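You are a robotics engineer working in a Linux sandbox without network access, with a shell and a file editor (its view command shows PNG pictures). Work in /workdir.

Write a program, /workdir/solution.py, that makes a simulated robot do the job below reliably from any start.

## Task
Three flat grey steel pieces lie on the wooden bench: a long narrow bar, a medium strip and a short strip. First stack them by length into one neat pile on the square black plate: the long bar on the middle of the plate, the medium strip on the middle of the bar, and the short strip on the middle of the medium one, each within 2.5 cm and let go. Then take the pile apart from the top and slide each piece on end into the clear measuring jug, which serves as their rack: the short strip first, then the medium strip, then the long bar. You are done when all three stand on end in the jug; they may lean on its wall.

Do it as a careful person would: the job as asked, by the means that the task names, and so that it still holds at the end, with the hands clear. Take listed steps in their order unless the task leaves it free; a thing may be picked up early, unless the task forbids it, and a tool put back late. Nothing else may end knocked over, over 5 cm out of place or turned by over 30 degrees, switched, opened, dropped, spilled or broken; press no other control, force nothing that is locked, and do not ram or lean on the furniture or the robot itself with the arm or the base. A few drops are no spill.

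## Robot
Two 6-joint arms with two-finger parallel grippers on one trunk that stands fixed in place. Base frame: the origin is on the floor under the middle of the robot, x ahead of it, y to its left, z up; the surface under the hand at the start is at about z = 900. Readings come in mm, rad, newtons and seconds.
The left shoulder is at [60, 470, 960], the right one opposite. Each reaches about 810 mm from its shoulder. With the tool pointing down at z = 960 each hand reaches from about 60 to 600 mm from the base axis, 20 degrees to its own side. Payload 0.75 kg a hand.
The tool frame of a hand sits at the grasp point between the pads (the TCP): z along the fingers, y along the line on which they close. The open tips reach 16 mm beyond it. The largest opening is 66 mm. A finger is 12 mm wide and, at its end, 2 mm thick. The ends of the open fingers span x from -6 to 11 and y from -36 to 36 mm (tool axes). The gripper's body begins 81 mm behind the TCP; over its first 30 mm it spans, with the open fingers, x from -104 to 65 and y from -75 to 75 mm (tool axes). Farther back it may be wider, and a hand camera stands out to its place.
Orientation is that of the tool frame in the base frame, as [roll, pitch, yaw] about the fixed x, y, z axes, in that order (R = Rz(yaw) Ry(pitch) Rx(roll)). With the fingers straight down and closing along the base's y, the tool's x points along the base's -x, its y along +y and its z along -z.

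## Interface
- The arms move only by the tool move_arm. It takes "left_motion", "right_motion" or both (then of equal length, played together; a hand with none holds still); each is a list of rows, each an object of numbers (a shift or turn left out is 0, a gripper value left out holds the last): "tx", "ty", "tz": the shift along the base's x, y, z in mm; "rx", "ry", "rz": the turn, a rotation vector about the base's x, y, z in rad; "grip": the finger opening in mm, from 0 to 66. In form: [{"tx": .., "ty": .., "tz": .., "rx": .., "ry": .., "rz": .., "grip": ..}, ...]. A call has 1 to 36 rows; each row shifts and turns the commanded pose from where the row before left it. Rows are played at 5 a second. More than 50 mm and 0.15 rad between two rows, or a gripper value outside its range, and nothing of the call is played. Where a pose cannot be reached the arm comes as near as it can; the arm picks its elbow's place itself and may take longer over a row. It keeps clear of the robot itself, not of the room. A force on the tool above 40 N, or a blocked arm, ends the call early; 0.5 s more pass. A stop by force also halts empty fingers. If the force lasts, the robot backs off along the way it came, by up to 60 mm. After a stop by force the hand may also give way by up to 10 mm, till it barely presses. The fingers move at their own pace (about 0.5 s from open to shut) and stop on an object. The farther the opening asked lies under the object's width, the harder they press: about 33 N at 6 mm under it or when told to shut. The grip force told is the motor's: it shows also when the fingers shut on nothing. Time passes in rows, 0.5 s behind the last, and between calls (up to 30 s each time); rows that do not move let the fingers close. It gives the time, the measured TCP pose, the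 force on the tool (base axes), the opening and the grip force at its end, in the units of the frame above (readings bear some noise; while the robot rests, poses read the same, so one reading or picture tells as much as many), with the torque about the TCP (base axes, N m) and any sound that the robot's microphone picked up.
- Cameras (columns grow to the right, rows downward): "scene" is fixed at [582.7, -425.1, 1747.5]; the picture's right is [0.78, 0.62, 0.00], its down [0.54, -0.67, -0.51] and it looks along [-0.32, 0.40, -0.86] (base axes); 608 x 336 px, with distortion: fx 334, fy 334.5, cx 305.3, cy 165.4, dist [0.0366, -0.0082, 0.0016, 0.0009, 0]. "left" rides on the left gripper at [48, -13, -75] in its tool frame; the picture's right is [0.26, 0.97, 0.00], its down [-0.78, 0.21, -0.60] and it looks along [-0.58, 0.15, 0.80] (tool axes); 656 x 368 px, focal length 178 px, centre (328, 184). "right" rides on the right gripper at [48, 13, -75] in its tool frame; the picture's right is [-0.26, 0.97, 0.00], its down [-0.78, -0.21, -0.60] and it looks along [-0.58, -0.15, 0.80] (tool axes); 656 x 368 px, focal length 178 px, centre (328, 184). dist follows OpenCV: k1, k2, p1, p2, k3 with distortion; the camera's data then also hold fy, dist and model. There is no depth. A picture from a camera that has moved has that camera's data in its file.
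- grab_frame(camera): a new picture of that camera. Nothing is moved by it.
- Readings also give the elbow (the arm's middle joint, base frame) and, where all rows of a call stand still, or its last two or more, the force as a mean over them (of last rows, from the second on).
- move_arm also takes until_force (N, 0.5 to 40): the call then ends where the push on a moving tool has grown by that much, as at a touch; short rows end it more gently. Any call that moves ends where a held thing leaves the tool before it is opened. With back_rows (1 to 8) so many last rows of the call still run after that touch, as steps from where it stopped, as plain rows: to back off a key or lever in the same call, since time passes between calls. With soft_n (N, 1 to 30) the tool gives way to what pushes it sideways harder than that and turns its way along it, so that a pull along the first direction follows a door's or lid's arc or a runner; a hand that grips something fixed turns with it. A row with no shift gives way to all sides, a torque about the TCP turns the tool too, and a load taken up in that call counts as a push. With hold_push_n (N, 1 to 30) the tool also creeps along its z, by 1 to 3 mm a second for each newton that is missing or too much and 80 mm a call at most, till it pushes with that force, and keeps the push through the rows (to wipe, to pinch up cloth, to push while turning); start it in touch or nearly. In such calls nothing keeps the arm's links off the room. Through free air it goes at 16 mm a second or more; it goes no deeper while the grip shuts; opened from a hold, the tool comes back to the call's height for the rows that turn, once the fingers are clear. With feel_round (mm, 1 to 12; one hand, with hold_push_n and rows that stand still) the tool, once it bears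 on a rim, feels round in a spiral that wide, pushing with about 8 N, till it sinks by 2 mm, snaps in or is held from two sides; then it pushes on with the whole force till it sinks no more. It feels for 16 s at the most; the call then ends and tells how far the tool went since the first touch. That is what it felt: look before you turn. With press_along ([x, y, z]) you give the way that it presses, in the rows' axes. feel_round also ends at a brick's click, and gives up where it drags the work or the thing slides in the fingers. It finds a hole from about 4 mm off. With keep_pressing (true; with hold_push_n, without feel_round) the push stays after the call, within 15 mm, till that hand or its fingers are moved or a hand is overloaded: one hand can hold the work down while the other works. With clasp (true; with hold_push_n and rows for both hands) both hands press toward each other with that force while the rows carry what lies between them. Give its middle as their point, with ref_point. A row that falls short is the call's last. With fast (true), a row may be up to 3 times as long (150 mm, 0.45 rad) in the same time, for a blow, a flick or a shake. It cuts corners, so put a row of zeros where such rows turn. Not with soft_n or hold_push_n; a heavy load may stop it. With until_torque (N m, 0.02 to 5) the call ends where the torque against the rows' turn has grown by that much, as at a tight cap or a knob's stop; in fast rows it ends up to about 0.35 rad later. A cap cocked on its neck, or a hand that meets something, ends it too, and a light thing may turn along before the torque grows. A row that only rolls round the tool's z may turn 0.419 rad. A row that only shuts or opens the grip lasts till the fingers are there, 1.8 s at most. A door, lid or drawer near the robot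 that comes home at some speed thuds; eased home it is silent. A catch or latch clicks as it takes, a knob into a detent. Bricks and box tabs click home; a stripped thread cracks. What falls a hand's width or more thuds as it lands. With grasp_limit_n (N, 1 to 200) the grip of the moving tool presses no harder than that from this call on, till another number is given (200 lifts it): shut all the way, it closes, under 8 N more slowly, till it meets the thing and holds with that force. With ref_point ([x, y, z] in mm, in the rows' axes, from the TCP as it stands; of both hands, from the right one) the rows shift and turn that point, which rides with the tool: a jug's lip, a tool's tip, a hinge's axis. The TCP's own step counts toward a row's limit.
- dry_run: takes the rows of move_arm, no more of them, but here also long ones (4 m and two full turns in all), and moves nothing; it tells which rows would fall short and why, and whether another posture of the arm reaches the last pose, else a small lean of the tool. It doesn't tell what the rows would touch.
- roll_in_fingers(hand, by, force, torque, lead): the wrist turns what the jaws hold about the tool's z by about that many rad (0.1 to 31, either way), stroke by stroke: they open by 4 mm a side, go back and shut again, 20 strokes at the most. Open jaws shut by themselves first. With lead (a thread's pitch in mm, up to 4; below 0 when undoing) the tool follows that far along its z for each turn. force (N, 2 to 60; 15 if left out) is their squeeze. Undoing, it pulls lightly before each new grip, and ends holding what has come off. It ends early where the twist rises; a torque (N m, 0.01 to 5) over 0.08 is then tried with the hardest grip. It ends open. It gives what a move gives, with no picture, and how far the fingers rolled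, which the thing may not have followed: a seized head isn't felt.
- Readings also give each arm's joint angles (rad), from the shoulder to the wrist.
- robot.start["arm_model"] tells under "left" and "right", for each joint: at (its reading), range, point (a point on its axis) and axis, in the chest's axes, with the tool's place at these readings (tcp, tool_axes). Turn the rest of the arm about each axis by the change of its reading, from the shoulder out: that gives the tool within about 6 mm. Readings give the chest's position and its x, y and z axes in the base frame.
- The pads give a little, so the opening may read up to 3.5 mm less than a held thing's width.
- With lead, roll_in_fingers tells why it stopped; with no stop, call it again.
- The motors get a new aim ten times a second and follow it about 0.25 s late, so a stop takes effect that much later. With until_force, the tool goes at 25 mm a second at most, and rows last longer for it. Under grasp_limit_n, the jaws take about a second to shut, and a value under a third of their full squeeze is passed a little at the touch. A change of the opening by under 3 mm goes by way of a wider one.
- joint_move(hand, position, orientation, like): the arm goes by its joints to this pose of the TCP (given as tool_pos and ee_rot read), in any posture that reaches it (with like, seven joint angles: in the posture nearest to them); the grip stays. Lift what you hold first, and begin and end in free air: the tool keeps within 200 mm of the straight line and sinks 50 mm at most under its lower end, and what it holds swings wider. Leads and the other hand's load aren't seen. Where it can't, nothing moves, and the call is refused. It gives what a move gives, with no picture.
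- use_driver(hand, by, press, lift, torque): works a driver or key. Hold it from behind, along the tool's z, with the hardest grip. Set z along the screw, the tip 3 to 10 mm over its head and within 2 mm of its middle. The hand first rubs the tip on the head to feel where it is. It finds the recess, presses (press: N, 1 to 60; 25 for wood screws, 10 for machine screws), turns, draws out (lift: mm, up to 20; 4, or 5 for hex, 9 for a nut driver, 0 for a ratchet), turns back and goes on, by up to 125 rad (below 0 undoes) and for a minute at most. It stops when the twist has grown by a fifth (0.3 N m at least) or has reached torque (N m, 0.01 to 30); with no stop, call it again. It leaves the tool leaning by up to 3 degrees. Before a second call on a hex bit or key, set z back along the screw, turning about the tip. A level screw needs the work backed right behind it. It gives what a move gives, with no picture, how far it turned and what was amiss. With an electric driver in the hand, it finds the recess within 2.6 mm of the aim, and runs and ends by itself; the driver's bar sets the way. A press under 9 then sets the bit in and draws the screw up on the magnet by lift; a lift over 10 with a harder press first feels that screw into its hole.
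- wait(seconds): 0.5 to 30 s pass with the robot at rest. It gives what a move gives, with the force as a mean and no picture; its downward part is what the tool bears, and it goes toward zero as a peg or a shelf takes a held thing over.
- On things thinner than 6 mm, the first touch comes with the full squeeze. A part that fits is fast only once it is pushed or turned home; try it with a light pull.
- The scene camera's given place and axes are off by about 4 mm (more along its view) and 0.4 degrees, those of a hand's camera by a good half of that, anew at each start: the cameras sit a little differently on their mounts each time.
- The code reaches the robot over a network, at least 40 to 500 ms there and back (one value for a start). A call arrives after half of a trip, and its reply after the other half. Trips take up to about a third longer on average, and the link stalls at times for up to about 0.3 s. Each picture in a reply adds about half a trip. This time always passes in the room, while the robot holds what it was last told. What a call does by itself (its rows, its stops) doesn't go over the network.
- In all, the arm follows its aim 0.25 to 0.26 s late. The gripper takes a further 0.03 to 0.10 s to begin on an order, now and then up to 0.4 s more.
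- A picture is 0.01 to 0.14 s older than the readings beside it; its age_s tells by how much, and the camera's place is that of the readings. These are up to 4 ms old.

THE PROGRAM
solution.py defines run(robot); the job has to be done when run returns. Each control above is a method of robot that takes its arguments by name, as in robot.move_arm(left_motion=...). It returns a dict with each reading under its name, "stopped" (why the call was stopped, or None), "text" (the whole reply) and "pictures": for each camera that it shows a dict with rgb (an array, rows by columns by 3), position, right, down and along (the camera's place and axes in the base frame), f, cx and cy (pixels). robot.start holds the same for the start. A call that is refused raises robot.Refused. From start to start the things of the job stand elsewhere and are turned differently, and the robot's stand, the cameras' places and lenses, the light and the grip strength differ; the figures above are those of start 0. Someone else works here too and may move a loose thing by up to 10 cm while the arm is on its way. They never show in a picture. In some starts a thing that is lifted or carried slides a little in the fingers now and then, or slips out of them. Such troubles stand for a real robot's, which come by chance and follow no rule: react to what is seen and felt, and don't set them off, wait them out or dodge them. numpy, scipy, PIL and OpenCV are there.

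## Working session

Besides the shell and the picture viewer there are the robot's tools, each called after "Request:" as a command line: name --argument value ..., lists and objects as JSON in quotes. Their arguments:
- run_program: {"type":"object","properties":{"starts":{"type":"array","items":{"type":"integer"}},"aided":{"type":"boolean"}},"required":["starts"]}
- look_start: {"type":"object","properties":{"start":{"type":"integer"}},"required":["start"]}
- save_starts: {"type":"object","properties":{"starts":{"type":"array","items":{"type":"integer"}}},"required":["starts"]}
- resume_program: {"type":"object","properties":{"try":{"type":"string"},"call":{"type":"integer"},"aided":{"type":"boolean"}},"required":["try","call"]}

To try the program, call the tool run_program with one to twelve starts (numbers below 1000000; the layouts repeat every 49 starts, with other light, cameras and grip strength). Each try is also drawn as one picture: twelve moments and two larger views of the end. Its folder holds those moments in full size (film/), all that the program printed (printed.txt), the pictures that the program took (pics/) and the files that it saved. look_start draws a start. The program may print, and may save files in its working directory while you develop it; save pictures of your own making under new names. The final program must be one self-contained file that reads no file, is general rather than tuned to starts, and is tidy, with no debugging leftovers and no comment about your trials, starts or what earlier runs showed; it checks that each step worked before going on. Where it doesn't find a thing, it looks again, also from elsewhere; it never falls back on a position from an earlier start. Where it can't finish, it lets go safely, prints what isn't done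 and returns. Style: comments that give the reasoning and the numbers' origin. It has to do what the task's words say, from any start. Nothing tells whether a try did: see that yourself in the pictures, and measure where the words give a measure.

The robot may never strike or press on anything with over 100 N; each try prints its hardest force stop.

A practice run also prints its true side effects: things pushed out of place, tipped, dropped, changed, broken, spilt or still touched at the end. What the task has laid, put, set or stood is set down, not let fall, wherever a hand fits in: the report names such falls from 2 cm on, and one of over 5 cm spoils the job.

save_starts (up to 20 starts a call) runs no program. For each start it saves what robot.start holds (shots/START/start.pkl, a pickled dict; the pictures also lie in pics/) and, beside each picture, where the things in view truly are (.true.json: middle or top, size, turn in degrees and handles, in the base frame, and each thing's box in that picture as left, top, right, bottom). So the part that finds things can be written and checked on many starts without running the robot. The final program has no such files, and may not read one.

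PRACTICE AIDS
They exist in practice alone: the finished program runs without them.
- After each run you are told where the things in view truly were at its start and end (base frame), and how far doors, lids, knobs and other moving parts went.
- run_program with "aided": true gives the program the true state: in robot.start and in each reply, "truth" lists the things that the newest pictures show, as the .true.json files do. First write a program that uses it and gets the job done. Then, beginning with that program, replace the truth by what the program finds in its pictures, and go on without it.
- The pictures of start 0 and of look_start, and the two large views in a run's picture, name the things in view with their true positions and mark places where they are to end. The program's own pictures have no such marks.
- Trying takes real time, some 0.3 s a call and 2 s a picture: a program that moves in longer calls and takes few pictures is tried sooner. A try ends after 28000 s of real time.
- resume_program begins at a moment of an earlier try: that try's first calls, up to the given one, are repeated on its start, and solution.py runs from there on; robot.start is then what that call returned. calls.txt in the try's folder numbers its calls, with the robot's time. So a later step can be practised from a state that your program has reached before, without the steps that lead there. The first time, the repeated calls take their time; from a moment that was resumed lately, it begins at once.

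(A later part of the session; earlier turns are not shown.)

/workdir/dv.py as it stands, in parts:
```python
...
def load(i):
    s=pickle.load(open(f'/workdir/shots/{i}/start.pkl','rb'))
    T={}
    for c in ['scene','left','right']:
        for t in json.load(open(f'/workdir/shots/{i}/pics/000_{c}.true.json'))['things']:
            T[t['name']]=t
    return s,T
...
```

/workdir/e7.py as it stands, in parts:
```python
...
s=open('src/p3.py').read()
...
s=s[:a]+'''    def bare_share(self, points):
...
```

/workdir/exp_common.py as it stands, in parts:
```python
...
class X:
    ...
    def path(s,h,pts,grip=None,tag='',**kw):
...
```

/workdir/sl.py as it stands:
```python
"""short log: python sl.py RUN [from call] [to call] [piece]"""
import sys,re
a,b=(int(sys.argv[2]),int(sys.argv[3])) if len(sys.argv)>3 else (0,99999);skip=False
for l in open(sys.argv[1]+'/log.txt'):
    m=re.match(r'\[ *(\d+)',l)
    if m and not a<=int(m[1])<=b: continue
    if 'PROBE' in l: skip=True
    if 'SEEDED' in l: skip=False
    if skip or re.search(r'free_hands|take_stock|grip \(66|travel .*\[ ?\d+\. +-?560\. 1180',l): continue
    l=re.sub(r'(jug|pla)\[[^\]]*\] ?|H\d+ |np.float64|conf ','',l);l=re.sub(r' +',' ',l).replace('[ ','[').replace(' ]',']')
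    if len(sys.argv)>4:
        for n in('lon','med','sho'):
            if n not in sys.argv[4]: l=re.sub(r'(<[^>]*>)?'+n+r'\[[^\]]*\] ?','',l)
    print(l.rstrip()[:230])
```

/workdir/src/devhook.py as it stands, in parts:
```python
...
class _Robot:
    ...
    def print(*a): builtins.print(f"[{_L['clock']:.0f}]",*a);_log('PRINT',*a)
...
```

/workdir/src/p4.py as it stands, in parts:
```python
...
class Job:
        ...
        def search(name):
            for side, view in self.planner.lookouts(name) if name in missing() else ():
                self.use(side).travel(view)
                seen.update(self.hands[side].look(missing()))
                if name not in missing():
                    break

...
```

```bash
cd /workdir && python sl.py runs/040_start40 140 300 med; echo; python sl.py runs/040_start40 590 660 sho
```

```text
[140 170] grip (0, 200.0) -> 49.9
[145 180] travel right [345. -188. 983.] yt[-6. 10.] off [-0.7 1.3 0.2] room 148 el 88 held err [3.5 -6.4 -0.3] tilt 1 z [961.0, 972.0]
[150 186] grip (0,) -> 0.1
[150 186] PRINT Trying again: TEST 2 medium strip side 33 along -23 yaw 48.
[172 211] SEEDED <[911.7 -6.7 -4.7] t8 z912.0>med[3.2 -5.3 0.]
[172 211] pick right medium strip 0.00
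[176 216] travel right [327. -202. 975.] yt[-0. 17.] off [0.2 0.3 0.4] room 180 el 102
[177 216] look#23 right cam [-2.6 -0.3 0.5] f,lon,med,pla seen med <[911.7 -6.7 -4.7] t8 z912.0>med[2.2 -5. 0.5] 0.1s
[178 217] grip (6,) -> 5.1
[187 224] lower -> 0.2 off [-0.1 0.1 0.5] el 104
[189 227] grip ((66.0),) -> 65.7
[196 233] lower -> None off [0.5 1. 0.5] el 105
[197 233] look#24 right cam [-0.1 -0. -0.6] f,lon med=0.48/15 seen <[911.7 -6.7 -4.7] t8 z911.0>med[4.2 -1. -4.4] 0.6s
[197 233] PRINT Trying again: the medium strip has moved from between the fingers.
[221 261] SEEDED <[911.1 -7.4 -3.5] t8 z911.0>med[3.4 -5.5 0.]
[221 261] pick right medium strip 0.00
[225 265] travel right [325. -206. 974.] yt[4. 17.] off [-0.7 0.1 -1.3] room 186 el 103
[226 265] look#30 right cam [-1.7 0.4 0.] f,lon,med seen med <[911.1 -7.4 -3.5] t8 z911.0>med[2.2 -5.6 0.7] 0.1s
[228 268] grip (6,) -> 6.5
[237 275] lower -> 0.2 off [0.4 0.3 0.2] el 105
[239 277] grip ((66.0),) -> 66.3
[246 283] lower -> None off [-0.8 0. 0.] el 106
[247 283] look#31 right cam [-0.4 0.4 -0.1] f,lon,med seen med <[911.1 -7.4 -3.5] t8 z911.0>med[2. -4.5 -0.2] 0.1s
[248 285] grip (0, 200.0) -> 49.8
[253 294] travel right [384. -137. 980.] yt[138. 10.] off [0.1 1.2 0.9] room 97 el 65 held err [3.3 -4.3 5.4] tilt 2 z [955.0, 968.0]
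[258 300] grip (0,) -> 0.1
[258 300] PRINT Trying again: TEST 3 medium strip side -26 along 1 yaw 12.
[280 328] SEEDED <[912.9 -2.1 -12.8] t12 z913.0>med[3.8 -5.5 0.]
[280 328] pick right medium strip 0.00
[284 335] travel right [401. -132. 975.] yt[135. 17.] off [-0. 0.1 -0.8] room 83 el 47
[285 335] look#37 right cam [0.1 -0.1 -0.3] f,lon,pla med=0.49/0 seen med <[912.9 -2.1 -12.8] t12 z913.0>med[2.9 -5.4 0.1] 0.6s
[286 337] grip (6,) -> 5.3
[294 344] lower -> 1.8 off [-0.7 0.2 2.] el 57
[296 347] grip ((66.0),) -> 65.8

[591 697] travel right [349. -128. 1074.] yt[51. 10.] off [-1.3 -0.7 0.8] room 151 el 65
[592 697] look#79 right cam [0.4 -0.6 -0.5] f,jug,lon,pla seen 0.1s
[592 697] SEEDED sho[3.9 -5.6 0.]
[592 697] pick right short strip 0.00
[595 704] travel right [362. -108. 988.] yt[164. 10.] off [0.8 -0.1 -0.6] room 71 el 58
[596 704] look#80 right cam [-1.7 1.1 0.2] f,jug,pla,sho seen sho sho[4.1 -5.1 0.2] 0.1s
[597 705] grip (6,) -> 5.6
[606 712] lower -> 1.1 off [0.3 0.1 1.] el 66
[608 715] grip ((66.0),) -> 66.0
[614 720] lower -> None off [-0.8 0.2 -0.8] el 65
[615 720] look#81 right cam [0.5 -0.2 0.4] f,sho seen sho sho[4. -5.1 0.] 0.1s
[616 722] grip (0, 200.0) -> 49.6
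[621 727] travel right [382. -158. 990.] yt[126. 10.] off [0.5 1.1 0.3] room 122 el 71 held err [3.5 -5.5 3.8] tilt 1 z [966.0, 975.0]
[626 733] grip (0,) -> 0.0
[626 733] PRINT Trying again: TEST 5 short strip side -13 along -20 yaw 1.
[647 760] SEEDED sho[3.8 -5.7 0.]
[647 760] pick right short strip 0.00
[650 765] travel right [384. -160. 988.] yt[126. 10.] off [0.2 0.2 0.2] room 123 el 71
[651 765] look#87 right cam [-0.7 0.3 -0.2] f,med,pla sho=0.37/28 seen sho[4. -6.4 0.2] 0.5s
[652 765] look#88 scene cam [0. 0. 0.] jug,lon,med,pla,sho seen sho sho[4. -6.3 0.2] 0.1s
[653 767] grip (6,) -> 6.3
```

```bash
cd /workdir && export OMP_NUM_THREADS=1; cat lk.py; cat > ds.py <<'E'
"""Collect looks at jumbles into dev/jumble.pkl: python ds.py 'runs/040*' ..."""
import sys,glob,pickle,re,os
out=pickle.load(open('dev/jumble.pkl','rb')) if '-a' in sys.argv else []
import cv2,numpy as np
for g in sys.argv[1:]:
  for r in sorted(glob.glob(g)):
    if not os.path.exists(r+'/log.pkl'): continue
    L=pickle.load(open(r+'/log.pkl','rb'));lines=open(r+'/log.txt').read().split('\n');on=None
    for l in lines:
        m=re.search(r'Trying again: (?:TEST \d+|the) (long bar|medium strip|short strip)',l)
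        if m: on=m[1]
        if re.search(r'grip \(0, ',l): on=None
        m=re.search(r'look#(\d+)',l)
        if m and on:
            e=L['looks'][int(m[1])]
            if e.get('probe') or on in e['wanted']:
                e=dict(e,run=r[5:],idx=int(m[1]),name=on);e['data']=dict(e['data']);e['data']['rgb']=cv2.imencode('.png',np.asarray(e['data']['rgb'],np.uint8))[1];out.append(e)
    pickle.dump({k:v for k,v in L['start'].items()},open('dev/start_%s.pkl'%r[5:],'wb'))
os.makedirs('dev/j',exist_ok=True)
for e in out: pickle.dump(e,open('dev/j/%s_%03d.pkl'%(e['run'],e['idx']),'wb'))
print(len(out),sum(bool(e.get('probe')) for e in out))
E
python ds.py 'runs/040*'; grep -h -B1 -E "has moved from|does not lie as it did" runs/040*/log.txt | grep -c look; for r in runs/040*; do echo $r $(grep -E "look#[0-9]+ (left|right).* (med|sho)=0\.[0-9]+/" $r/log.txt | sed -E 's/.*look#([0-9]+).* ((med|sho)=[0-9.]+\/[0-9]+).*/\1:\2/' | tr '\n' ' '); done
```

```text
"""replay logged looks: python lk.py run idx...  (-r: rerun study; -p plain)"""
import sys,pickle,time
exec(open('t1.py').read().split("if __name__")[0]);exec(open('src/p3.py').read())
def world_of(L,snap):
    w=World({h:Arm(h,L['start']) for h in('left','right')});w.__dict__.update(pickle.loads(pickle.dumps(snap)));w.loads={k:held_of(v) for k,v in w.loads.items()};return w
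def held_of(t): return None if t is None else Held(*t)
def pic_of(e): return Picture(e['source'],e['data'],e['opening'],held_of(e['held']))
if __name__=='__main__':
    a=[x for x in sys.argv[1:] if not x.startswith('-')];L=pickle.load(open(a[0]+'/log.pkl','rb'));ims=[]
    for i in map(int,a[1:]):
        e=L['looks'][i];pic=pic_of(e)
        if '-r' in sys.argv and e['kind']=='study':
            w=world_of(L,e['before']);print(i,w.study(pic,e['wanted']),errs(w,e['T']) if e['T'] else '')
        else: w=world_of(L,e.get('after',e['before']));w2=world_of(L,e['before']);w2.prepare(pic)
        im=pic.rgb[:,:,::-1].clip(0,255).astype(np.uint8).copy() if '-p' in sys.argv else show(w,pic)
        cv2.putText(im,str(i),(5,18),0,.6,(0,255,255),2);ims.append(cv2.resize(im,(656,368)))
    cv2.imwrite('dev/a.png',mont(ims,3 if len(ims)>4 else 2))
580 385
33
runs/040_start13 25:med=0.36/8 32:med=0.45/34 57:med=0.39/0 64:med=0.36/0 71:med=0.38/0 78:med=0.38/0 89:med=0.56/0
runs/040_start25 18:med=0.48/3 31:med=0.35/2 38:med=0.37/2 45:med=0.37/0 52:med=0.39/0 54:med=0.40/0 61:med=0.38/0 63:med=0.41/0 70:med=0.38/0
runs/040_start30 14:med=0.61/70 40:med=0.27/0 63:med=0.41/2
runs/040_start35
runs/040_start40 24:med=0.48/15 37:med=0.49/0 38:med=0.39/0 44:med=0.48/0 45:med=0.42/2 51:med=0.46/0 52:med=0.37/0 58:med=0.44/0 60:med=0.41/4 87:sho=0.37/28 89:sho=0.42/1 95:sho=0.37/24 97:sho=0.42/1 103:sho=0.38/25 105:sho=0.42/1 111:sho=0.36/27 113:sho=0.41/1 119:sho=0.36/28 121:sho=0.42/1 127:sho=0.37/27 134:sho=0.36/24 141:sho=0.36/28 148:sho=0.37/28 155:sho=0.36/28 162:sho=0.35/28
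runs/040_start47 50:sho=0.60/31 67:med=0.67/3 68:med=0.52/3 100:med=0.26/38
runs/040_start6 27:med=0.26/14 34:med=0.31/13 41:med=0.34/12 48:med=0.32/12 69:med=0.35/114 76:med=0.22/114 83:med=0.18/90 90:med=0.59/2 120:med=0.25/0
runs/040_start9 42:med=0.49/0 73:med=0.26/0
```

```bash
cd /workdir; ls; wc -l src/*.py final.py bak/c10/*; cat mk.sh mks.sh
```

```text
bak
cl.py
dev
ds.py
dv.py
e1.py
e10.py
e11.py
e12.py
e13.py
e14.py
e15.py
e16.py
e17.py
e18.py
e19.py
e2.py
e20.py
e21.py
e22.py
e23.py
e24.py
e3.py
e4.py
e5.py
e6.py
e7.py
e8.py
e9.py
ed.py
exp_common.py
feas.py
ff.py
final.py
fit0.py
fit1.py
fr.py
fr2.py
fr3.py
fr4.py
fr5.py
ft.py
jl.py
jugnew.py
keep
kin.py
lg.sh
lk.py
mk.sh
mks.sh
mock.py
mont.py
mp.py
o1.txt
o2.txt
pics
runs
shots
sl.py
solution.py
src
start0
t1.py
t10.py
t11.py
t12.py
t13.py
t14.py
t15.py
t16.py
t17.py
t18.py
t19.py
t2.py
t20.py
t21.py
t22.py
t23.py
t24.py
t25.py
t3.py
t30.py
t31.py
t32.py
t33.py
t34.py
t35.py
t36.py
t37.py
t38.py
t39.py
t4.py
t40.py
t41.py
t42.py
t43.py
t44.py
t45.py
t46.py
t5.py
t6.py
t7.py
t8.py
t9.py
tab.py
tk.py
tk2.py
    86 src/devhook.py
   251 src/p1.py
   695 src/p2.py
   507 src/p3.py
   735 src/p4.py
    54 src/scen.py
  2188 final.py
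    86 bak/c10/devhook.py
  2172 bak/c10/final_036.py
   251 bak/c10/p1.py
   686 bak/c10/p2.py
   504 bak/c10/p3.py
   731 bak/c10/p4.py
  8946 total
#!/bin/sh
cd /workdir; cat src/p1.py src/p2.py src/p3.py src/p4.py > final.py
if [ "$1" = final ]; then cp final.py solution.py; else cat final.py src/devhook.py > solution.py; fi
python -c "import solution" && wc -l solution.py
#!/bin/sh
# practice build with scenarios: ./mks.sh "N_BAR,N_MED,N_SHO,N_UP,SEED,COLLECT,RACK=0,3,2,0,1,1,0"
cd /workdir; ./mk.sh >/dev/null; echo "$1" >> solution.py; cat src/scen.py >> solution.py; python -c "import solution" && wc -l solution.py
```

```bash
cd /workdir; cat src/p1.py
```

```text
"""Stack three steel pieces on the plate, then stand them on end in the jug.

Units are mm and rad in the robot's base frame; a pose is a 4 x 4 matrix.

The arms' readings are off by millimetres and degrees, so every picture is used twice: the edges
of the things correct both their places and a model of those errors (class World). All motion is
planned in true poses and turned into readings at the last moment (class Hand).

The pieces are too flat to be gripped from the side and too heavy to be held level by one end.
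So each is pinched near one end, that end is raised, and the piece swivels between the fingertips
under its own weight until it hangs; then it is clamped and lowered to the jug's floor.
"""
import contextlib

import cv2
import numpy as np
from scipy.optimize import least_squares, linprog
from scipy.spatial.transform import Rotation

DEG = np.pi / 180
UP = np.array([0.0, 0.0, 1.0])
BENCH = 900.0
# The part of the bench that is searched (x from, x to, y from, y to): all that the arms can reach.
AREA = (230.0, 740.0, -560.0, 600.0)

BAR, MEDIUM, SHORT, PLATE, JUG = "long bar", "medium strip", "short strip", "plate", "jug"
PIECES = (BAR, MEDIUM, SHORT)
THINGS = PIECES + (PLATE, JUG)
# Length, width and thickness.
SIZE = {BAR: (220, 30, 10), MEDIUM: (150, 50, 8), SHORT: (120, 50, 8), PLATE: (140, 140, 6)}
WEIGHT = {name: np.prod(SIZE[name]) * 77e-6 for name in PIECES}  # in N, as steel
# The moment about a shoulder (N m) up to which it lifts: that of the rated payload, half a metre out.
# Beyond it the shoulder still holds and lowers, since then its friction helps.
LIFTS = 13.6
# The jug is a cone; its handle and its spout stand out on opposite sides.
JUG_FLOOR, JUG_RIM, WATER_LEVEL = 904.0, 1045.0, 968.5
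FOOT_RADIUS, RIM_RADIUS, WALL, HANDLE_REACH, SPOUT_REACH = 50.5, 60.0, 2.5, 101.0, 72.0
# The middle line of the handle: radius, height and half its width.
HANDLE = np.array([[68, 1035, 12], [77, 1035, 12], [86, 1032, 11], [93, 1025, 10], [96, 1012, 9], [96, 998, 8],
                   [96, 984, 8], [96, 970, 7], [95, 956, 6], [95, 942, 5]], float)
BEARINGS = np.arange(72) * 5 * DEG

OPEN = 66.0
# Cross-sections of a finger: tool z, x from and to, and from and to outward of the pad's plane.
FINGER = np.array([[16, -2, 8, 0, 2], [-20, -12, 16, 1, 17], [-42, -14, 22, 3, 23],
                   [-55, -17, 28, 5, 26], [-70, -17, 24, 5, 26], [-100, -30, 21, 5, 26]], float)
# The outline of an open fingertip as its own camera sees it: tool x, outward of the pad, tool z.
FINGERTIP = np.array([[15.4, 17.2, -20], [8, 2, 16.2], [8, 0, 16.2], [-1.8, 0, 16.2], [-14.3, 3.3, -20]])


class Stuck(Exception):
    """A step cannot be done as things stand; the text says why."""


# ---------------------------------------------------------------------------------- geometry

def turn(axis, angle):
    """Rotation matrices about axis 0, 1 or 2, for any array of angles."""
    angle = np.asarray(angle, float)
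    i, j = (axis + 1) % 3, (axis + 2) % 3
    R = np.zeros(angle.shape + (3, 3))
    R[..., axis, axis] = 1
    R[..., i, i] = R[..., j, j] = np.cos(angle)
    R[..., j, i] = np.sin(angle)
    R[..., i, j] = -R[..., j, i]
    return R


def pose(R, p):
    p = np.asarray(p, float)
    T = np.zeros(np.broadcast_shapes(R.shape[:-2], p.shape[:-1]) + (4, 4))
    T[..., :3, :3], T[..., :3, 3], T[..., 3, 3] = R, p, 1
    return T


def carry(T, points):
    """Points (k, 3) given in the frames T (..., 4, 4), as (..., k, 3) in the outer frame."""
    return points @ np.swapaxes(T[..., :3, :3], -1, -2) + T[..., None, :3, 3]


def nudged(T, twist):
    """T shifted by twist[:3] and turned about its own origin by twist[3:], in the outer axes."""
    R = cv2.Rodrigues(np.array(twist[3:], float))[0]
    return pose(R @ T[..., :3, :3], T[..., :3, 3] + twist[:3])


def twist_between(start, goal):
    return np.r_[(goal - start)[:3, 3], Rotation.from_matrix(goal[:3, :3] @ start[:3, :3].T).as_rotvec()]


def apart(a, b):
    """How far poses lie from each other; a turn counts as the way of a 200 mm lever."""
    change = a - b
    return np.maximum(length(change[..., :3, 3]), 200 * np.sqrt((change[..., :3, :3] ** 2).sum((-2, -1)) / 2))


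def strides(T):
    return apart(T[..., 1:, :, :], T[..., :-1, :, :])


def shifted(T, shift):
    return pose(T[..., :3, :3], T[..., :3, 3] + shift)


def heading(yaw):
    yaw = np.asarray(yaw, float)
    return np.stack([np.cos(yaw), np.sin(yaw), 0 * yaw], -1)


def wrap(angle, period=2 * np.pi):
    return (angle + period / 2) % period - period / 2


def length(vectors):
    return np.sqrt((np.asarray(vectors) ** 2).sum(-1))


def grid(*axes):
    """All combinations of the values given, as one flat array for each axis."""
    return [a.ravel() for a in np.meshgrid(*[np.asarray(a, float) for a in axes], indexing="ij")]


def block(x, y, z, counts=(2, 2, 2)):
    """Points that fill a box given by its three ranges."""
    return np.stack(grid(*[np.linspace(*r, n) for r, n in zip((x, y, z), counts)]), -1)


def body(name, counts=(2, 2, 2), grown=0.0):
    """Points of a flat thing in its own frame, which lies in its middle with x along it."""
    return block(*[(-s / 2 - grown, s / 2 + grown) for s in SIZE[name]], counts)


def hand_pose(point, yaw, tilt, anchor=(0.0, 0.0, 0.0)):
    """The tool pose that has the tool point `anchor` at `point`.

    The fingers close level and across the heading `yaw`; they point down and, by `tilt`, ahead.
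    """
    R = turn(2, yaw) @ turn(1, -np.asarray(tilt)) @ np.diag([-1.0, 1.0, -1.0])
    return pose(R, point - (R @ np.asarray(anchor, float)[..., None])[..., 0])


def yaw_and_tilt(T):
    return np.arctan2(-T[..., 0, 1], T[..., 1, 1]), np.arctan2(-T[..., 2, 0], -T[..., 2, 2])


def finger_sections(opening, side):
    """The corners of one finger's cross-sections, in the tool frame."""
    return np.array([[[x, side * (opening / 2 + y), z] for x in (x0, x1) for y in (y0, y1)]
                     for z, x0, x1, y0, y1 in FINGER])


def tip_height(T):
    """The height of the fingertips' lowest corner."""
    return carry(T, FINGERTIP[2:4])[..., 2].min(-1)


class Arm:
    """The kinematics of an arm: waist, rise of the upper arm, elbow, roll, wrist bend, spin."""

    TOOL_ON_LINK = np.array([[0.0, 0, 1], [0, 1, 0], [-1, 0, 0]])

    def __init__(self, side, start):
        model = start["arm_model"][side]
        points = np.array(model["point"], float)
        self.side = side
        self.shoulder = points[1] + start["chest position"]
        self.upper, self.fore = length(points[3] - points[1]), length(points[5] - points[3])
        self.hand = length(np.array(model["tcp"]) - points[5])
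        self.mount = np.linalg.inv(self.reading(start)) @ camera_pose(start["pictures"][side])

    def reading(self, reply):
        R = Rotation.from_euler("xyz", reply[self.side + "_ee_rot"]).as_matrix()
        return pose(R, reply[self.side + "_tool_pos"])

    def bearing(self, point):
        return np.arctan2(point[..., 1] - self.shoulder[1], point[..., 0] - self.shoulder[0])

    def wrist(self, T):
        return T[..., :3, 3] - self.hand * T[..., :3, 2]

    def elbow(self, q):
        return self.shoulder + self.upper * (turn(2, q[..., 0]) @ turn(1, -q[..., 1]))[..., 0]

    def burden(self, T, load):
        """The moment about the shoulder in N m, with the arm's 2.6 kg lumped at elbow, wrist and tool."""
        q = self.joints(T)
        moment = sum(weight * (point - self.shoulder) for weight, point in (
            (10.6, self.elbow(q)), (10.6, self.wrist(T)), (4.5 + np.asarray(load)[..., None], T[..., :3, 3])))
        return (moment * heading(q[..., 0])).sum(-1) / 1000

    def joints(self, T):
        """Joint angles for tool poses; a wrist out of reach gives a straight elbow."""
        to_wrist = self.wrist(T) - self.shoulder
        span, a, b = length(to_wrist), self.upper, self.fore
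        waist = np.arctan2(to_wrist[..., 1], to_wrist[..., 0])
        rise = (np.arcsin(to_wrist[..., 2] / span)
                + np.arccos(np.clip((a * a + span ** 2 - b * b) / (2 * a * span), -1, 1)))
        elbow = np.arccos(np.clip((span ** 2 - a * a - b * b) / (2 * a * b), -1, 1))
        M = turn(1, rise - elbow) @ turn(2, -waist) @ T[..., :3, :3] @ self.TOOL_ON_LINK.T
        return np.stack([waist, rise, elbow, np.arctan2(M[..., 1, 0], -M[..., 2, 0]),
                         np.arccos(np.clip(M[..., 0, 0], -1, 1)),
                         np.arctan2(M[..., 0, 1], M[..., 0, 2])], -1)

    def tool(self, q):
        fore = turn(2, q[..., 0]) @ turn(1, q[..., 2] - q[..., 1])
        link = fore @ turn(0, q[..., 3]) @ turn(1, q[..., 4]) @ turn(0, q[..., 5])
        return pose(link @ self.TOOL_ON_LINK,
                    self.elbow(q) + self.fore * fore[..., 0] + self.hand * link[..., 0])


def camera_pose(data):
    left, _, right = np.linalg.svd(np.array([data["right"], data["down"], data["along"]], float).T)
    return pose(left @ right, data["position"])


class Held:
    """A piece between the fingertips, which leaves it three freedoms in the pads' plane.

    `swing` is the angle from the fingers' direction to the piece's far end, toward the camera's
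    side; `ahead` and `above` place the piece's middle from the fingertips, along it and across it.
    """

    TIPS = np.array([5.0, 0.0, 13.0])

    def __init__(self, name, swing, ahead, above):
        self.name, self.swing, self.ahead, self.above = name, swing, ahead, above
        along = np.stack([np.sin(swing), 0 * swing, np.cos(swing)], -1)
        normal = np.stack([-np.cos(swing), 0 * swing, np.sin(swing)], -1)
        axes = np.stack([along, np.cross(normal, along), normal], -1)
        self.frame = pose(axes, self.TIPS + along * np.asarray(ahead)[..., None]
                          + normal * np.asarray(above)[..., None])

    @classmethod
    def between(cls, name, tool, piece):
        """The hold of fingers at the pose `tool` on a piece at the pose `piece`."""
        relative = np.linalg.inv(tool) @ piece
        along = relative[:3, 0] * np.sign(relative[1, 1])
        offset = relative[:3, 3] - cls.TIPS
        return cls(name, np.arctan2(along[0], along[2]), offset @ along, offset @ relative[:3, 2])

    def swung(self, swing):
        return Held(self.name, swing, self.ahead, self.above)

    @property
    def hangs(self):
        return self.ahead > 20 and self.swing > -40 * DEG

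    @property
    def foot(self):
        """The middle of the far end, in the tool frame."""
        return self.frame[:3, 3] + self.frame[:3, 0] * SIZE[self.name][0] / 2
```

```bash
cd /workdir; sed -n 1,360p src/p2.py
```

```text
# ------------------------------------------------------------------------------------ seeing

# Scores of a search that are enough to confirm a thing where it was expected, to take it to be
# near there, and to take it to be anywhere. A thing in plain view scores 0.8 or more.
LIKELY, SURE, PLAIN = 0.45, 0.7, 0.78
WORKTOP = block((310, 694), (-450, 450), (BENCH, BENCH), (49, 113, 1))  # points all over the bench's middle


def sample(image, pixels):
    """The image's values at pixels (..., 2), interpolated."""
    flat = np.asarray(pixels, np.float32).reshape(-1, 2)
    padded = np.zeros((-(-max(len(flat), 1) // 1024) * 1024, 2), np.float32)  # OpenCV wants short rows
    padded[:len(flat)] = flat
    values = cv2.remap(image, padded.reshape(-1, 1024, 2), None, cv2.INTER_LINEAR,
                       borderMode=cv2.BORDER_REPLICATE)
    return values.reshape(len(padded), -1)[:len(flat)].reshape(pixels.shape[:-1] + image.shape[2:])


def tint(rgb):
    return np.log((rgb[..., 0] + 4) / (rgb[..., 2] + 4))


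def shade(rgb):
    return np.log(rgb.mean(-1) + 10)


class Picture:
    """One picture, with the hand's pose, opening and load if a hand's camera took it."""

    def __init__(self, source, data, opening=OPEN, held=None):
        self.source, self.opening, self.held = source, opening, held
        self.told = camera_pose(data)
        self.focal = np.array([data["f"], data.get("fy", data["f"])], float)
        self.centre = np.array([data["cx"], data["cy"]], float)
        self.distortion = data.get("dist")
        self.rgb = cv2.GaussianBlur(np.asarray(data["rgb"], np.float32), (0, 0), 0.6)
        self.wood = 0.0

    def pixels(self, camera, points):
        local = (points - camera[:3, 3]) @ camera[:3, :3]
        # Points behind the camera or far to its side land well outside the picture.
        xy = local[..., :2] / np.maximum(local[..., 2:], 0.02 * length(local)[..., None])
        if self.distortion is not None:
            k1, k2, p1, p2, k3 = self.distortion
            x, y = xy[..., 0], xy[..., 1]
            r2 = np.minimum(x * x + y * y, 1.5)
            gain = 1 + r2 * (k1 + r2 * (k2 + r2 * k3))
            xy = np.stack([x * gain + 2 * p1 * x * y + p2 * (r2 + 2 * x * x),
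                           y * gain + 2 * p2 * x * y + p1 * (r2 + 2 * y * y)], -1)
        return xy * self.focal + self.centre

    def blind(self, camera, shapes, margin):
        """1 on the picture's border and within `margin` pixels of the convex shapes, else 0."""
        mask = np.zeros(self.rgb.shape[:2], np.uint8)
        for points in shapes:
            if ((points - camera[:3, 3]) @ camera[:3, 2]).max() > 0:
                cv2.fillConvexPoly(mask, cv2.convexHull(self.pixels(camera, points).astype(np.int32)), 1)
        mask = cv2.dilate(mask, np.ones((2 * margin + 1,) * 2, np.uint8))
        mask[:2] = mask[-2:] = mask[:, :2] = mask[:, -2:] = 1
        return mask.astype(np.float32)

    def foreground(self):
        """Convex shapes of the fingers and their load, in the tool frame."""
        fingers = [finger_sections(self.opening, side) for side in (-1, 1)]
        shapes = [np.concatenate(pair) for sections in fingers for pair in zip(sections, sections[1:])]
        return shapes + ([carry(self.held.frame, body(self.held.name, (12, 2, 2), 2.0))] if self.held else [])

    def grey(self, rgb):
        """0 for wood, 1 for steel, water and the plate.

        Steel may look anything from dark to white, but its tint stays 0.35 to 0.7 under the wood's,
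        whatever the light's colour.
        """
        return np.clip((self.wood - tint(rgb) - 0.14) / 0.2, 0, 1)

    def grey_edge(self, inner, outer):
        """1 where something grey ends, either on wood or on another shade of grey."""
        a, b = self.grey(inner), self.grey(outer)
        return a - b + a * b * 0.8 * np.clip(np.abs(shade(outer) - shade(inner)) / 0.25, 0, 1)

    @staticmethod
    def water_edge(inner, outer):
        """Glass greys the wood a little and water more, so any rise of the tint counts."""
        return np.clip((tint(outer) - tint(inner)) / 0.15, -1, 1)

    @staticmethod
    def black_edge(inner, outer):
        return np.clip((shade(outer) - shade(inner)) / 0.8, 0, 1) * (inner.mean(-1) < 70)

    @staticmethod
    def any_edge(inner, outer):
        return np.clip(np.hypot(shade(outer) - shade(inner), tint(outer) - tint(inner)) / 0.3, 0, 1)

    def snap(self, pixels, normals, reach, contrast, blind):
        """Find short edges near where they are expected, along their normals.

        `pixels` (n, k, 2) lie along each edge. Returns each edge's offset in pixels, its contrast,
        and whether it is in view.
        """
        offsets = np.arange(-reach - 4, reach + 4.01, 0.5)
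        probes = pixels[:, None] + offsets[:, None, None] * normals[:, None, None]
        profile = sample(self.rgb, probes).mean(2)
        hidden = sample(blind, probes).max(2) > 0.2
        rows, near = np.arange(len(pixels))[:, None], slice(8, -8)
        # First by the kind of edge, 1.5 px to either side; of equal ones the nearest wins.
        strength = np.where(hidden[:, 4:-12] | hidden[:, 12:-4], 0,
                            contrast(profile[:, 5:-11], profile[:, 11:-5]))
        smooth = cv2.blur(strength.astype(np.float32), (3, 1))
        best = 8 + np.argmax(smooth - 0.2 * np.abs(offsets[near]) / reach, 1)[:, None]
        # Then to a part of a pixel, where the colour changes fastest from the one side's to the other's.
        mix = np.stack([profile.mean(-1), 2 * (profile[..., 0] - profile[..., 2])], -1)
        change = mix[rows, best + 5] - mix[rows, best - 5]
        around = best + np.arange(-3, 4)
        slope = ((mix[rows, around + 1] - mix[rows, around - 1]) * change).sum(-1)
        weight = np.maximum(slope - 0.5 * slope.max(1, keepdims=True), 0) + 1e-9
        return ((weight * offsets[around]).sum(1) / weight.sum(1), strength[rows, best - 8][:, 0],
                ~hidden[:, len(offsets) // 2 - 5:len(offsets) // 2 + 6].any(1))


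class Outline:
    """Short stretches of a thing's edges, in the thing's own frame."""

    def __init__(self, name, lines, contrast, step):
        """`lines` holds each edge's two ends and a direction out of the thing."""
        self.name, self.contrast = name, contrast
        points, outward, edge = [], [], []
        for index, (a, b, out) in enumerate(lines):
            count = max(1, round(length(b - a) / step))
            shares = np.linspace(0, 1, 4 * count + 4)[2:-2].reshape(count, 4, 1)
            points.append(a + shares * (b - a))
            outward += [out] * count
            edge += [index] * count
        self.points, self.outward, self.edge = np.concatenate(points), np.array(outward), np.array(edge)

    def seen(self, picture, camera, frame):
        """The stretches' pixels and their outward normals in the picture."""
        points = carry(frame, self.points)
        pixels = picture.pixels(camera, points)
        along = pixels[:, -1] - pixels[:, 0]
        normals = along[:, ::-1] * [-1, 1] / (length(along)[:, None] + 1e-9)
        out = picture.pixels(camera, points[:, 0] + self.outward @ frame[:3, :3].T) - pixels[:, 0]
        return pixels, normals * np.sign((out * normals).sum(1))[:, None]


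def rectangle(name, heights):
    """The four edges of a flat thing, far end first, at the given heights in its frame."""
    half = np.array(SIZE[name]) / 2
    lines = []
    for out, z in zip(heading(np.arange(4) * np.pi / 2), heights):
        middle, across = out * half + UP * z, np.cross(UP, out) * half
        lines.append((middle - across, middle + across, out))
    return lines


def around(place, reach):
    return place[0] - reach, place[0] + reach, place[1] - reach, place[1] + reach


def remoteness(points):
    """What a find loses at the bench's edges and back, where a tin or goggles can score up to 0.9."""
    x, y = points[..., 0], np.abs(points[..., 1])
    return np.maximum(np.interp(x, [250, 290, 665, 705], [0.15, 0, 0, 0.3]), np.interp(y, [500, 540], [0, 0.15]))


def jug_radius(z):
    return FOOT_RADIUS + (RIM_RADIUS - FOOT_RADIUS) * (z - BENCH) / (JUG_RIM - BENCH)


def ring(radius, z, count=16):
    return heading(np.arange(count) * 2 * np.pi / count) * radius + UP * z


def water_outline(eye, count):
    """The silhouette of the jug's water for cameras at `eye` (..., 3) from the jug's axis.

    The glass itself hardly shows. Returns points (..., count, 3) and the directions out of it.
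    """
    out = ring(1.0, 0.0, count)
    top, foot = ring(jug_radius(WATER_LEVEL) - 2, WATER_LEVEL, count), ring(FOOT_RADIUS, BENCH + 2, count)
    eye = eye[..., None, :]
    shadow = eye + (top - eye) * (eye[..., 2:] - BENCH) / np.maximum(eye[..., 2:] - WATER_LEVEL, 1)
    return np.where(((shadow - foot) * out).sum(-1, keepdims=True) > 0, top, foot), out


class World:
    """Where the things are and how the cameras and arms err, as one Gaussian estimate."""

    def __init__(self, arms):
        self.arms = arms
        # Standard deviations. An arm errs by offsets of its joints (mostly the wrist's), by a
        # shift as a whole, and by a rest that changes as it moves; its camera sits a little off.
        spreads = {"scene": [5.0] * 3 + [0.007] * 3}
        for side in arms:
            spreads[side, "joints"] = [0.015, 0.012, 0.015, 0.05, 0.04, 0.05]
            spreads[side, "shift"] = [8.0] * 3
            spreads[side, "rest"] = [2.0] * 3 + [0.005] * 3
            spreads[side, "mount"] = [2.3] * 3 + [0.0045] * 3
        spreads.update({name: [1.0] * 3 for name in THINGS})
        ends = np.cumsum([len(s) for s in spreads.values()])
        self.slot = {key: np.arange(end - len(s), end) for (key, s), end in zip(spreads.items(), ends)}
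        self.spread = np.concatenate(list(spreads.values()))
        self.state, self.covariance = np.zeros(len(self.spread)), np.diag(self.spread ** 2)
        self.lying = {}      # known things, each after those it lies on: its height and slopes
        self.readings = {}   # each arm's pose as last read
        self.loads = dict.fromkeys(arms)
        self.looked_from = {}
        self.handle_votes = np.zeros(len(BEARINGS))
        self.jug_content = WATER_LEVEL  # how high what is in the jug reaches

    # -- poses

    def true_pose(self, side, reading, state=None):
        state, arm = self.state if state is None else state, self.arms[side]
        T = arm.tool(arm.joints(reading) + state[self.slot[side, "joints"]])
        return nudged(shifted(T, state[self.slot[side, "shift"]]), state[self.slot[side, "rest"]])

    def joints(self, side, T):
        """The joint readings at which the hand truly is at the poses T."""
        T = shifted(nudged(T, -self.state[self.slot[side, "rest"]]), -self.state[self.slot[side, "shift"]])
        return self.arms[side].joints(T) - self.state[self.slot[side, "joints"]]

    def camera(self, picture, state=None):
        state, side = self.state if state is None else state, picture.source
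        if side == "scene":
            return nudged(picture.told, state[self.slot[side]])
        mount = self.arms[side].mount
        return (self.true_pose(side, picture.told @ np.linalg.inv(mount), state)
                @ nudged(mount, state[self.slot[side, "mount"]]))

    def tool(self, picture, state=None):
        side = picture.source
        return self.true_pose(side, picture.told @ np.linalg.inv(self.arms[side].mount), state)

    def place(self, name):
        """A thing's x, y and yaw."""
        return self.state[self.slot[name]].copy()

    def frame(self, name, state=None):
        x, y, yaw = (self.state if state is None else state)[self.slot[name]]
        if name == JUG:
            return pose(np.eye(3), [x, y, 0])
        return self.lying_frame(name, (x, y, yaw), self.lying[name])

    @staticmethod
    def lying_frame(name, place, rest):
        R = turn(2, place[2]) @ turn(1, -rest[1]) @ turn(0, rest[2])
        return pose(R, [place[0], place[1], rest[0] + SIZE[name][2] / 2])

    def flat_things(self, but=()):
        return [name for name in self.lying if name != JUG and name not in but]

    def gap(self, name, points):
        """How far points lie outside a flat thing, seen from above; below 0 inside it."""
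        x, y, yaw = self.place(name)
        beyond = np.abs((points[..., :2] - [x, y]) @ turn(2, yaw)[:2, :2]) - np.array(SIZE[name][:2]) / 2
        return length(np.maximum(beyond, 0)) + np.minimum(beyond.max(-1), 0)

    def ground(self, points, but=(), margin=0.0):
        """The height of what lies at, or within `margin` of, the points."""
        height = np.full(points.shape[:-1], BENCH)
        for name in self.flat_things(but):
            top = self.lying[name][0] + SIZE[name][2]
            height = np.where(self.gap(name, points) < margin, np.maximum(height, top), height)
        return height

    def height_at(self, name, points):
        """The height of a flat thing's top over the points."""
        frame = self.frame(name)
        return frame[2, 3] + (SIZE[name][2] / 2 - (points - frame[:3, 3])[..., :2] @ frame[:2, 2]) / frame[2, 2]

    def firm_point(self, name, near):
        """The point of a piece nearest to `near` on which fingers can press without tipping it."""
        points = carry(self.frame(name), body(name, (37, 17, 1)))
        gaps = points[:, 2] - self.ground(points, [name])
        base = cv2.convexHull(points[gaps < max(gaps.min(), 0) + 1.5, :2].astype(np.float32))
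        points = np.vstack([near, points])
        depth = np.array([cv2.pointPolygonTest(base, (x, y), True) for x, y, _ in points])
        return points[np.argmax(np.minimum(depth, 9) - length((points - near)[:, :2]) / 20)]

    def resting(self, name, place):
        """How a flat thing comes to rest there: as low as what lies under it allows."""
        local = body(name, (37, 17, 1), -2.0)
        heights = self.ground(carry(pose(turn(2, place[2]), [*place[:2], 0]), local), [name, *self.lying_on(name)])
        if name == PLATE or np.ptp(heights) == 0:
            return np.array([BENCH if name == PLATE else heights[0], 0, 0])
        return linprog([1, 0, 0], -np.c_[np.ones(len(local)), local[:, :2]], -heights, bounds=(None, None)).x

    def put(self, name, place, spread=6.0):
        """Forget where a thing was, and take it to be at `place` within `spread`."""
        slot = self.slot[name]
        self.state[slot] = place
        self.covariance[slot] = self.covariance[:, slot] = 0
        self.covariance[slot, slot] = np.square([spread, spread, spread / 100])
        self.lying[name] = None if name == JUG else self.resting(name, place)

    def lose(self, name, point=(0, 0)):
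        """Forget where a thing is. The search for it goes round the point, if one is given."""
        self.put(name, [*point[:2], 0])
        del self.lying[name]

    def lying_on(self, name):
        """The pieces that lie on a flat thing."""
        order = self.flat_things()
        return [other for other in order if name in order[:order.index(other)] and other != PLATE
                and self.lying[other][0] > self.lying[name][0] + 1
                and self.gap(name, carry(self.frame(other), body(other, (12, 3, 1)))).min() < -2]

    # -- what a picture can show

    def arm_shapes(self, side, T):
        """Convex shapes that enclose an arm whose hand is at T."""
        arm = self.arms[side]
        joints = [arm.shoulder - 60 * UP, arm.elbow(arm.joints(T)), arm.wrist(T)]
        ball = np.concatenate([ring(42, 0, 8), ring(30, 30, 4), ring(30, -30, 4)])
        links = [np.concatenate([a + ball, b + ball]) for a, b in zip(joints, joints[1:])]
        if self.loads[side]:
            links.append(carry(T @ self.loads[side].frame, body(self.loads[side].name)))
        return links + [carry(T, part) for part in (
            block((-30, 30), (-75, 75), (-70, -120)), block((-104, 65), (-28, 28), (-70, -140)),
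            block((-45, 45), (-35, 35), (-100, -215)),
            np.concatenate([finger_sections(OPEN, s)[:4].reshape(-1, 3) for s in (-1, 1)]))]

    def blind(self, picture, name, state=None):
        """Where in the picture the robot or other things may hide the named thing."""
        camera = self.camera(picture, state)
        shapes = [shape for side, reading in self.readings.items() if side != picture.source
                  for shape in self.arm_shapes(side, self.true_pose(side, reading))]
        if picture.source != "scene":
            tool = self.tool(picture, state)
            shapes += [carry(tool, shape) for shape in picture.foreground()]
        mask = picture.blind(camera, shapes, 4)
        shapes = []
        if name != JUG and JUG in self.lying:
            shapes.append(carry(self.frame(JUG, state), np.concatenate(
                [ring(jug_radius(z), z) for z in (BENCH, self.jug_content)])))
        if name == JUG:
            shapes += [carry(self.frame(other, state), body(other)) for other in self.flat_things()]
        shapes += [carry(self.frame(other, state), body(other)) for other in self.lying_on(name)]
        return np.maximum(mask, picture.blind(camera, shapes, 1))

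    def outline(self, picture, name):
        eye = np.linalg.inv(self.frame(name))[:3] @ self.camera(picture)[:, 3]
        if name == JUG:
            points, out = water_outline(eye, 24)
            tangents = np.cross(UP, out) * 12
            return Outline(name, list(zip(points - tangents, points + tangents, out)), picture.water_edge, 24)
        # A piece's sides mirror the wood, so its top ends the grey; the plate is dark all over.
        top = SIZE[name][2] / 2
        heights = [-top if name == PLATE and (eye - a) @ out > 0 else top
                   for a, _, out in rectangle(name, [top] * 4)]
        return Outline(name, rectangle(name, heights), picture.grey_edge, 20)

    @staticmethod
    def fingertips(picture):
        lines = []
        for side in (-1, 1):
            corners = (FINGERTIP + [0, picture.opening / 2, 0]) * [1, side, 1]
            lines += [(corners[k], corners[k + 1], corners[k:k + 2].mean(0) - corners.mean(0)) for k in (0, 2, 3)]
```

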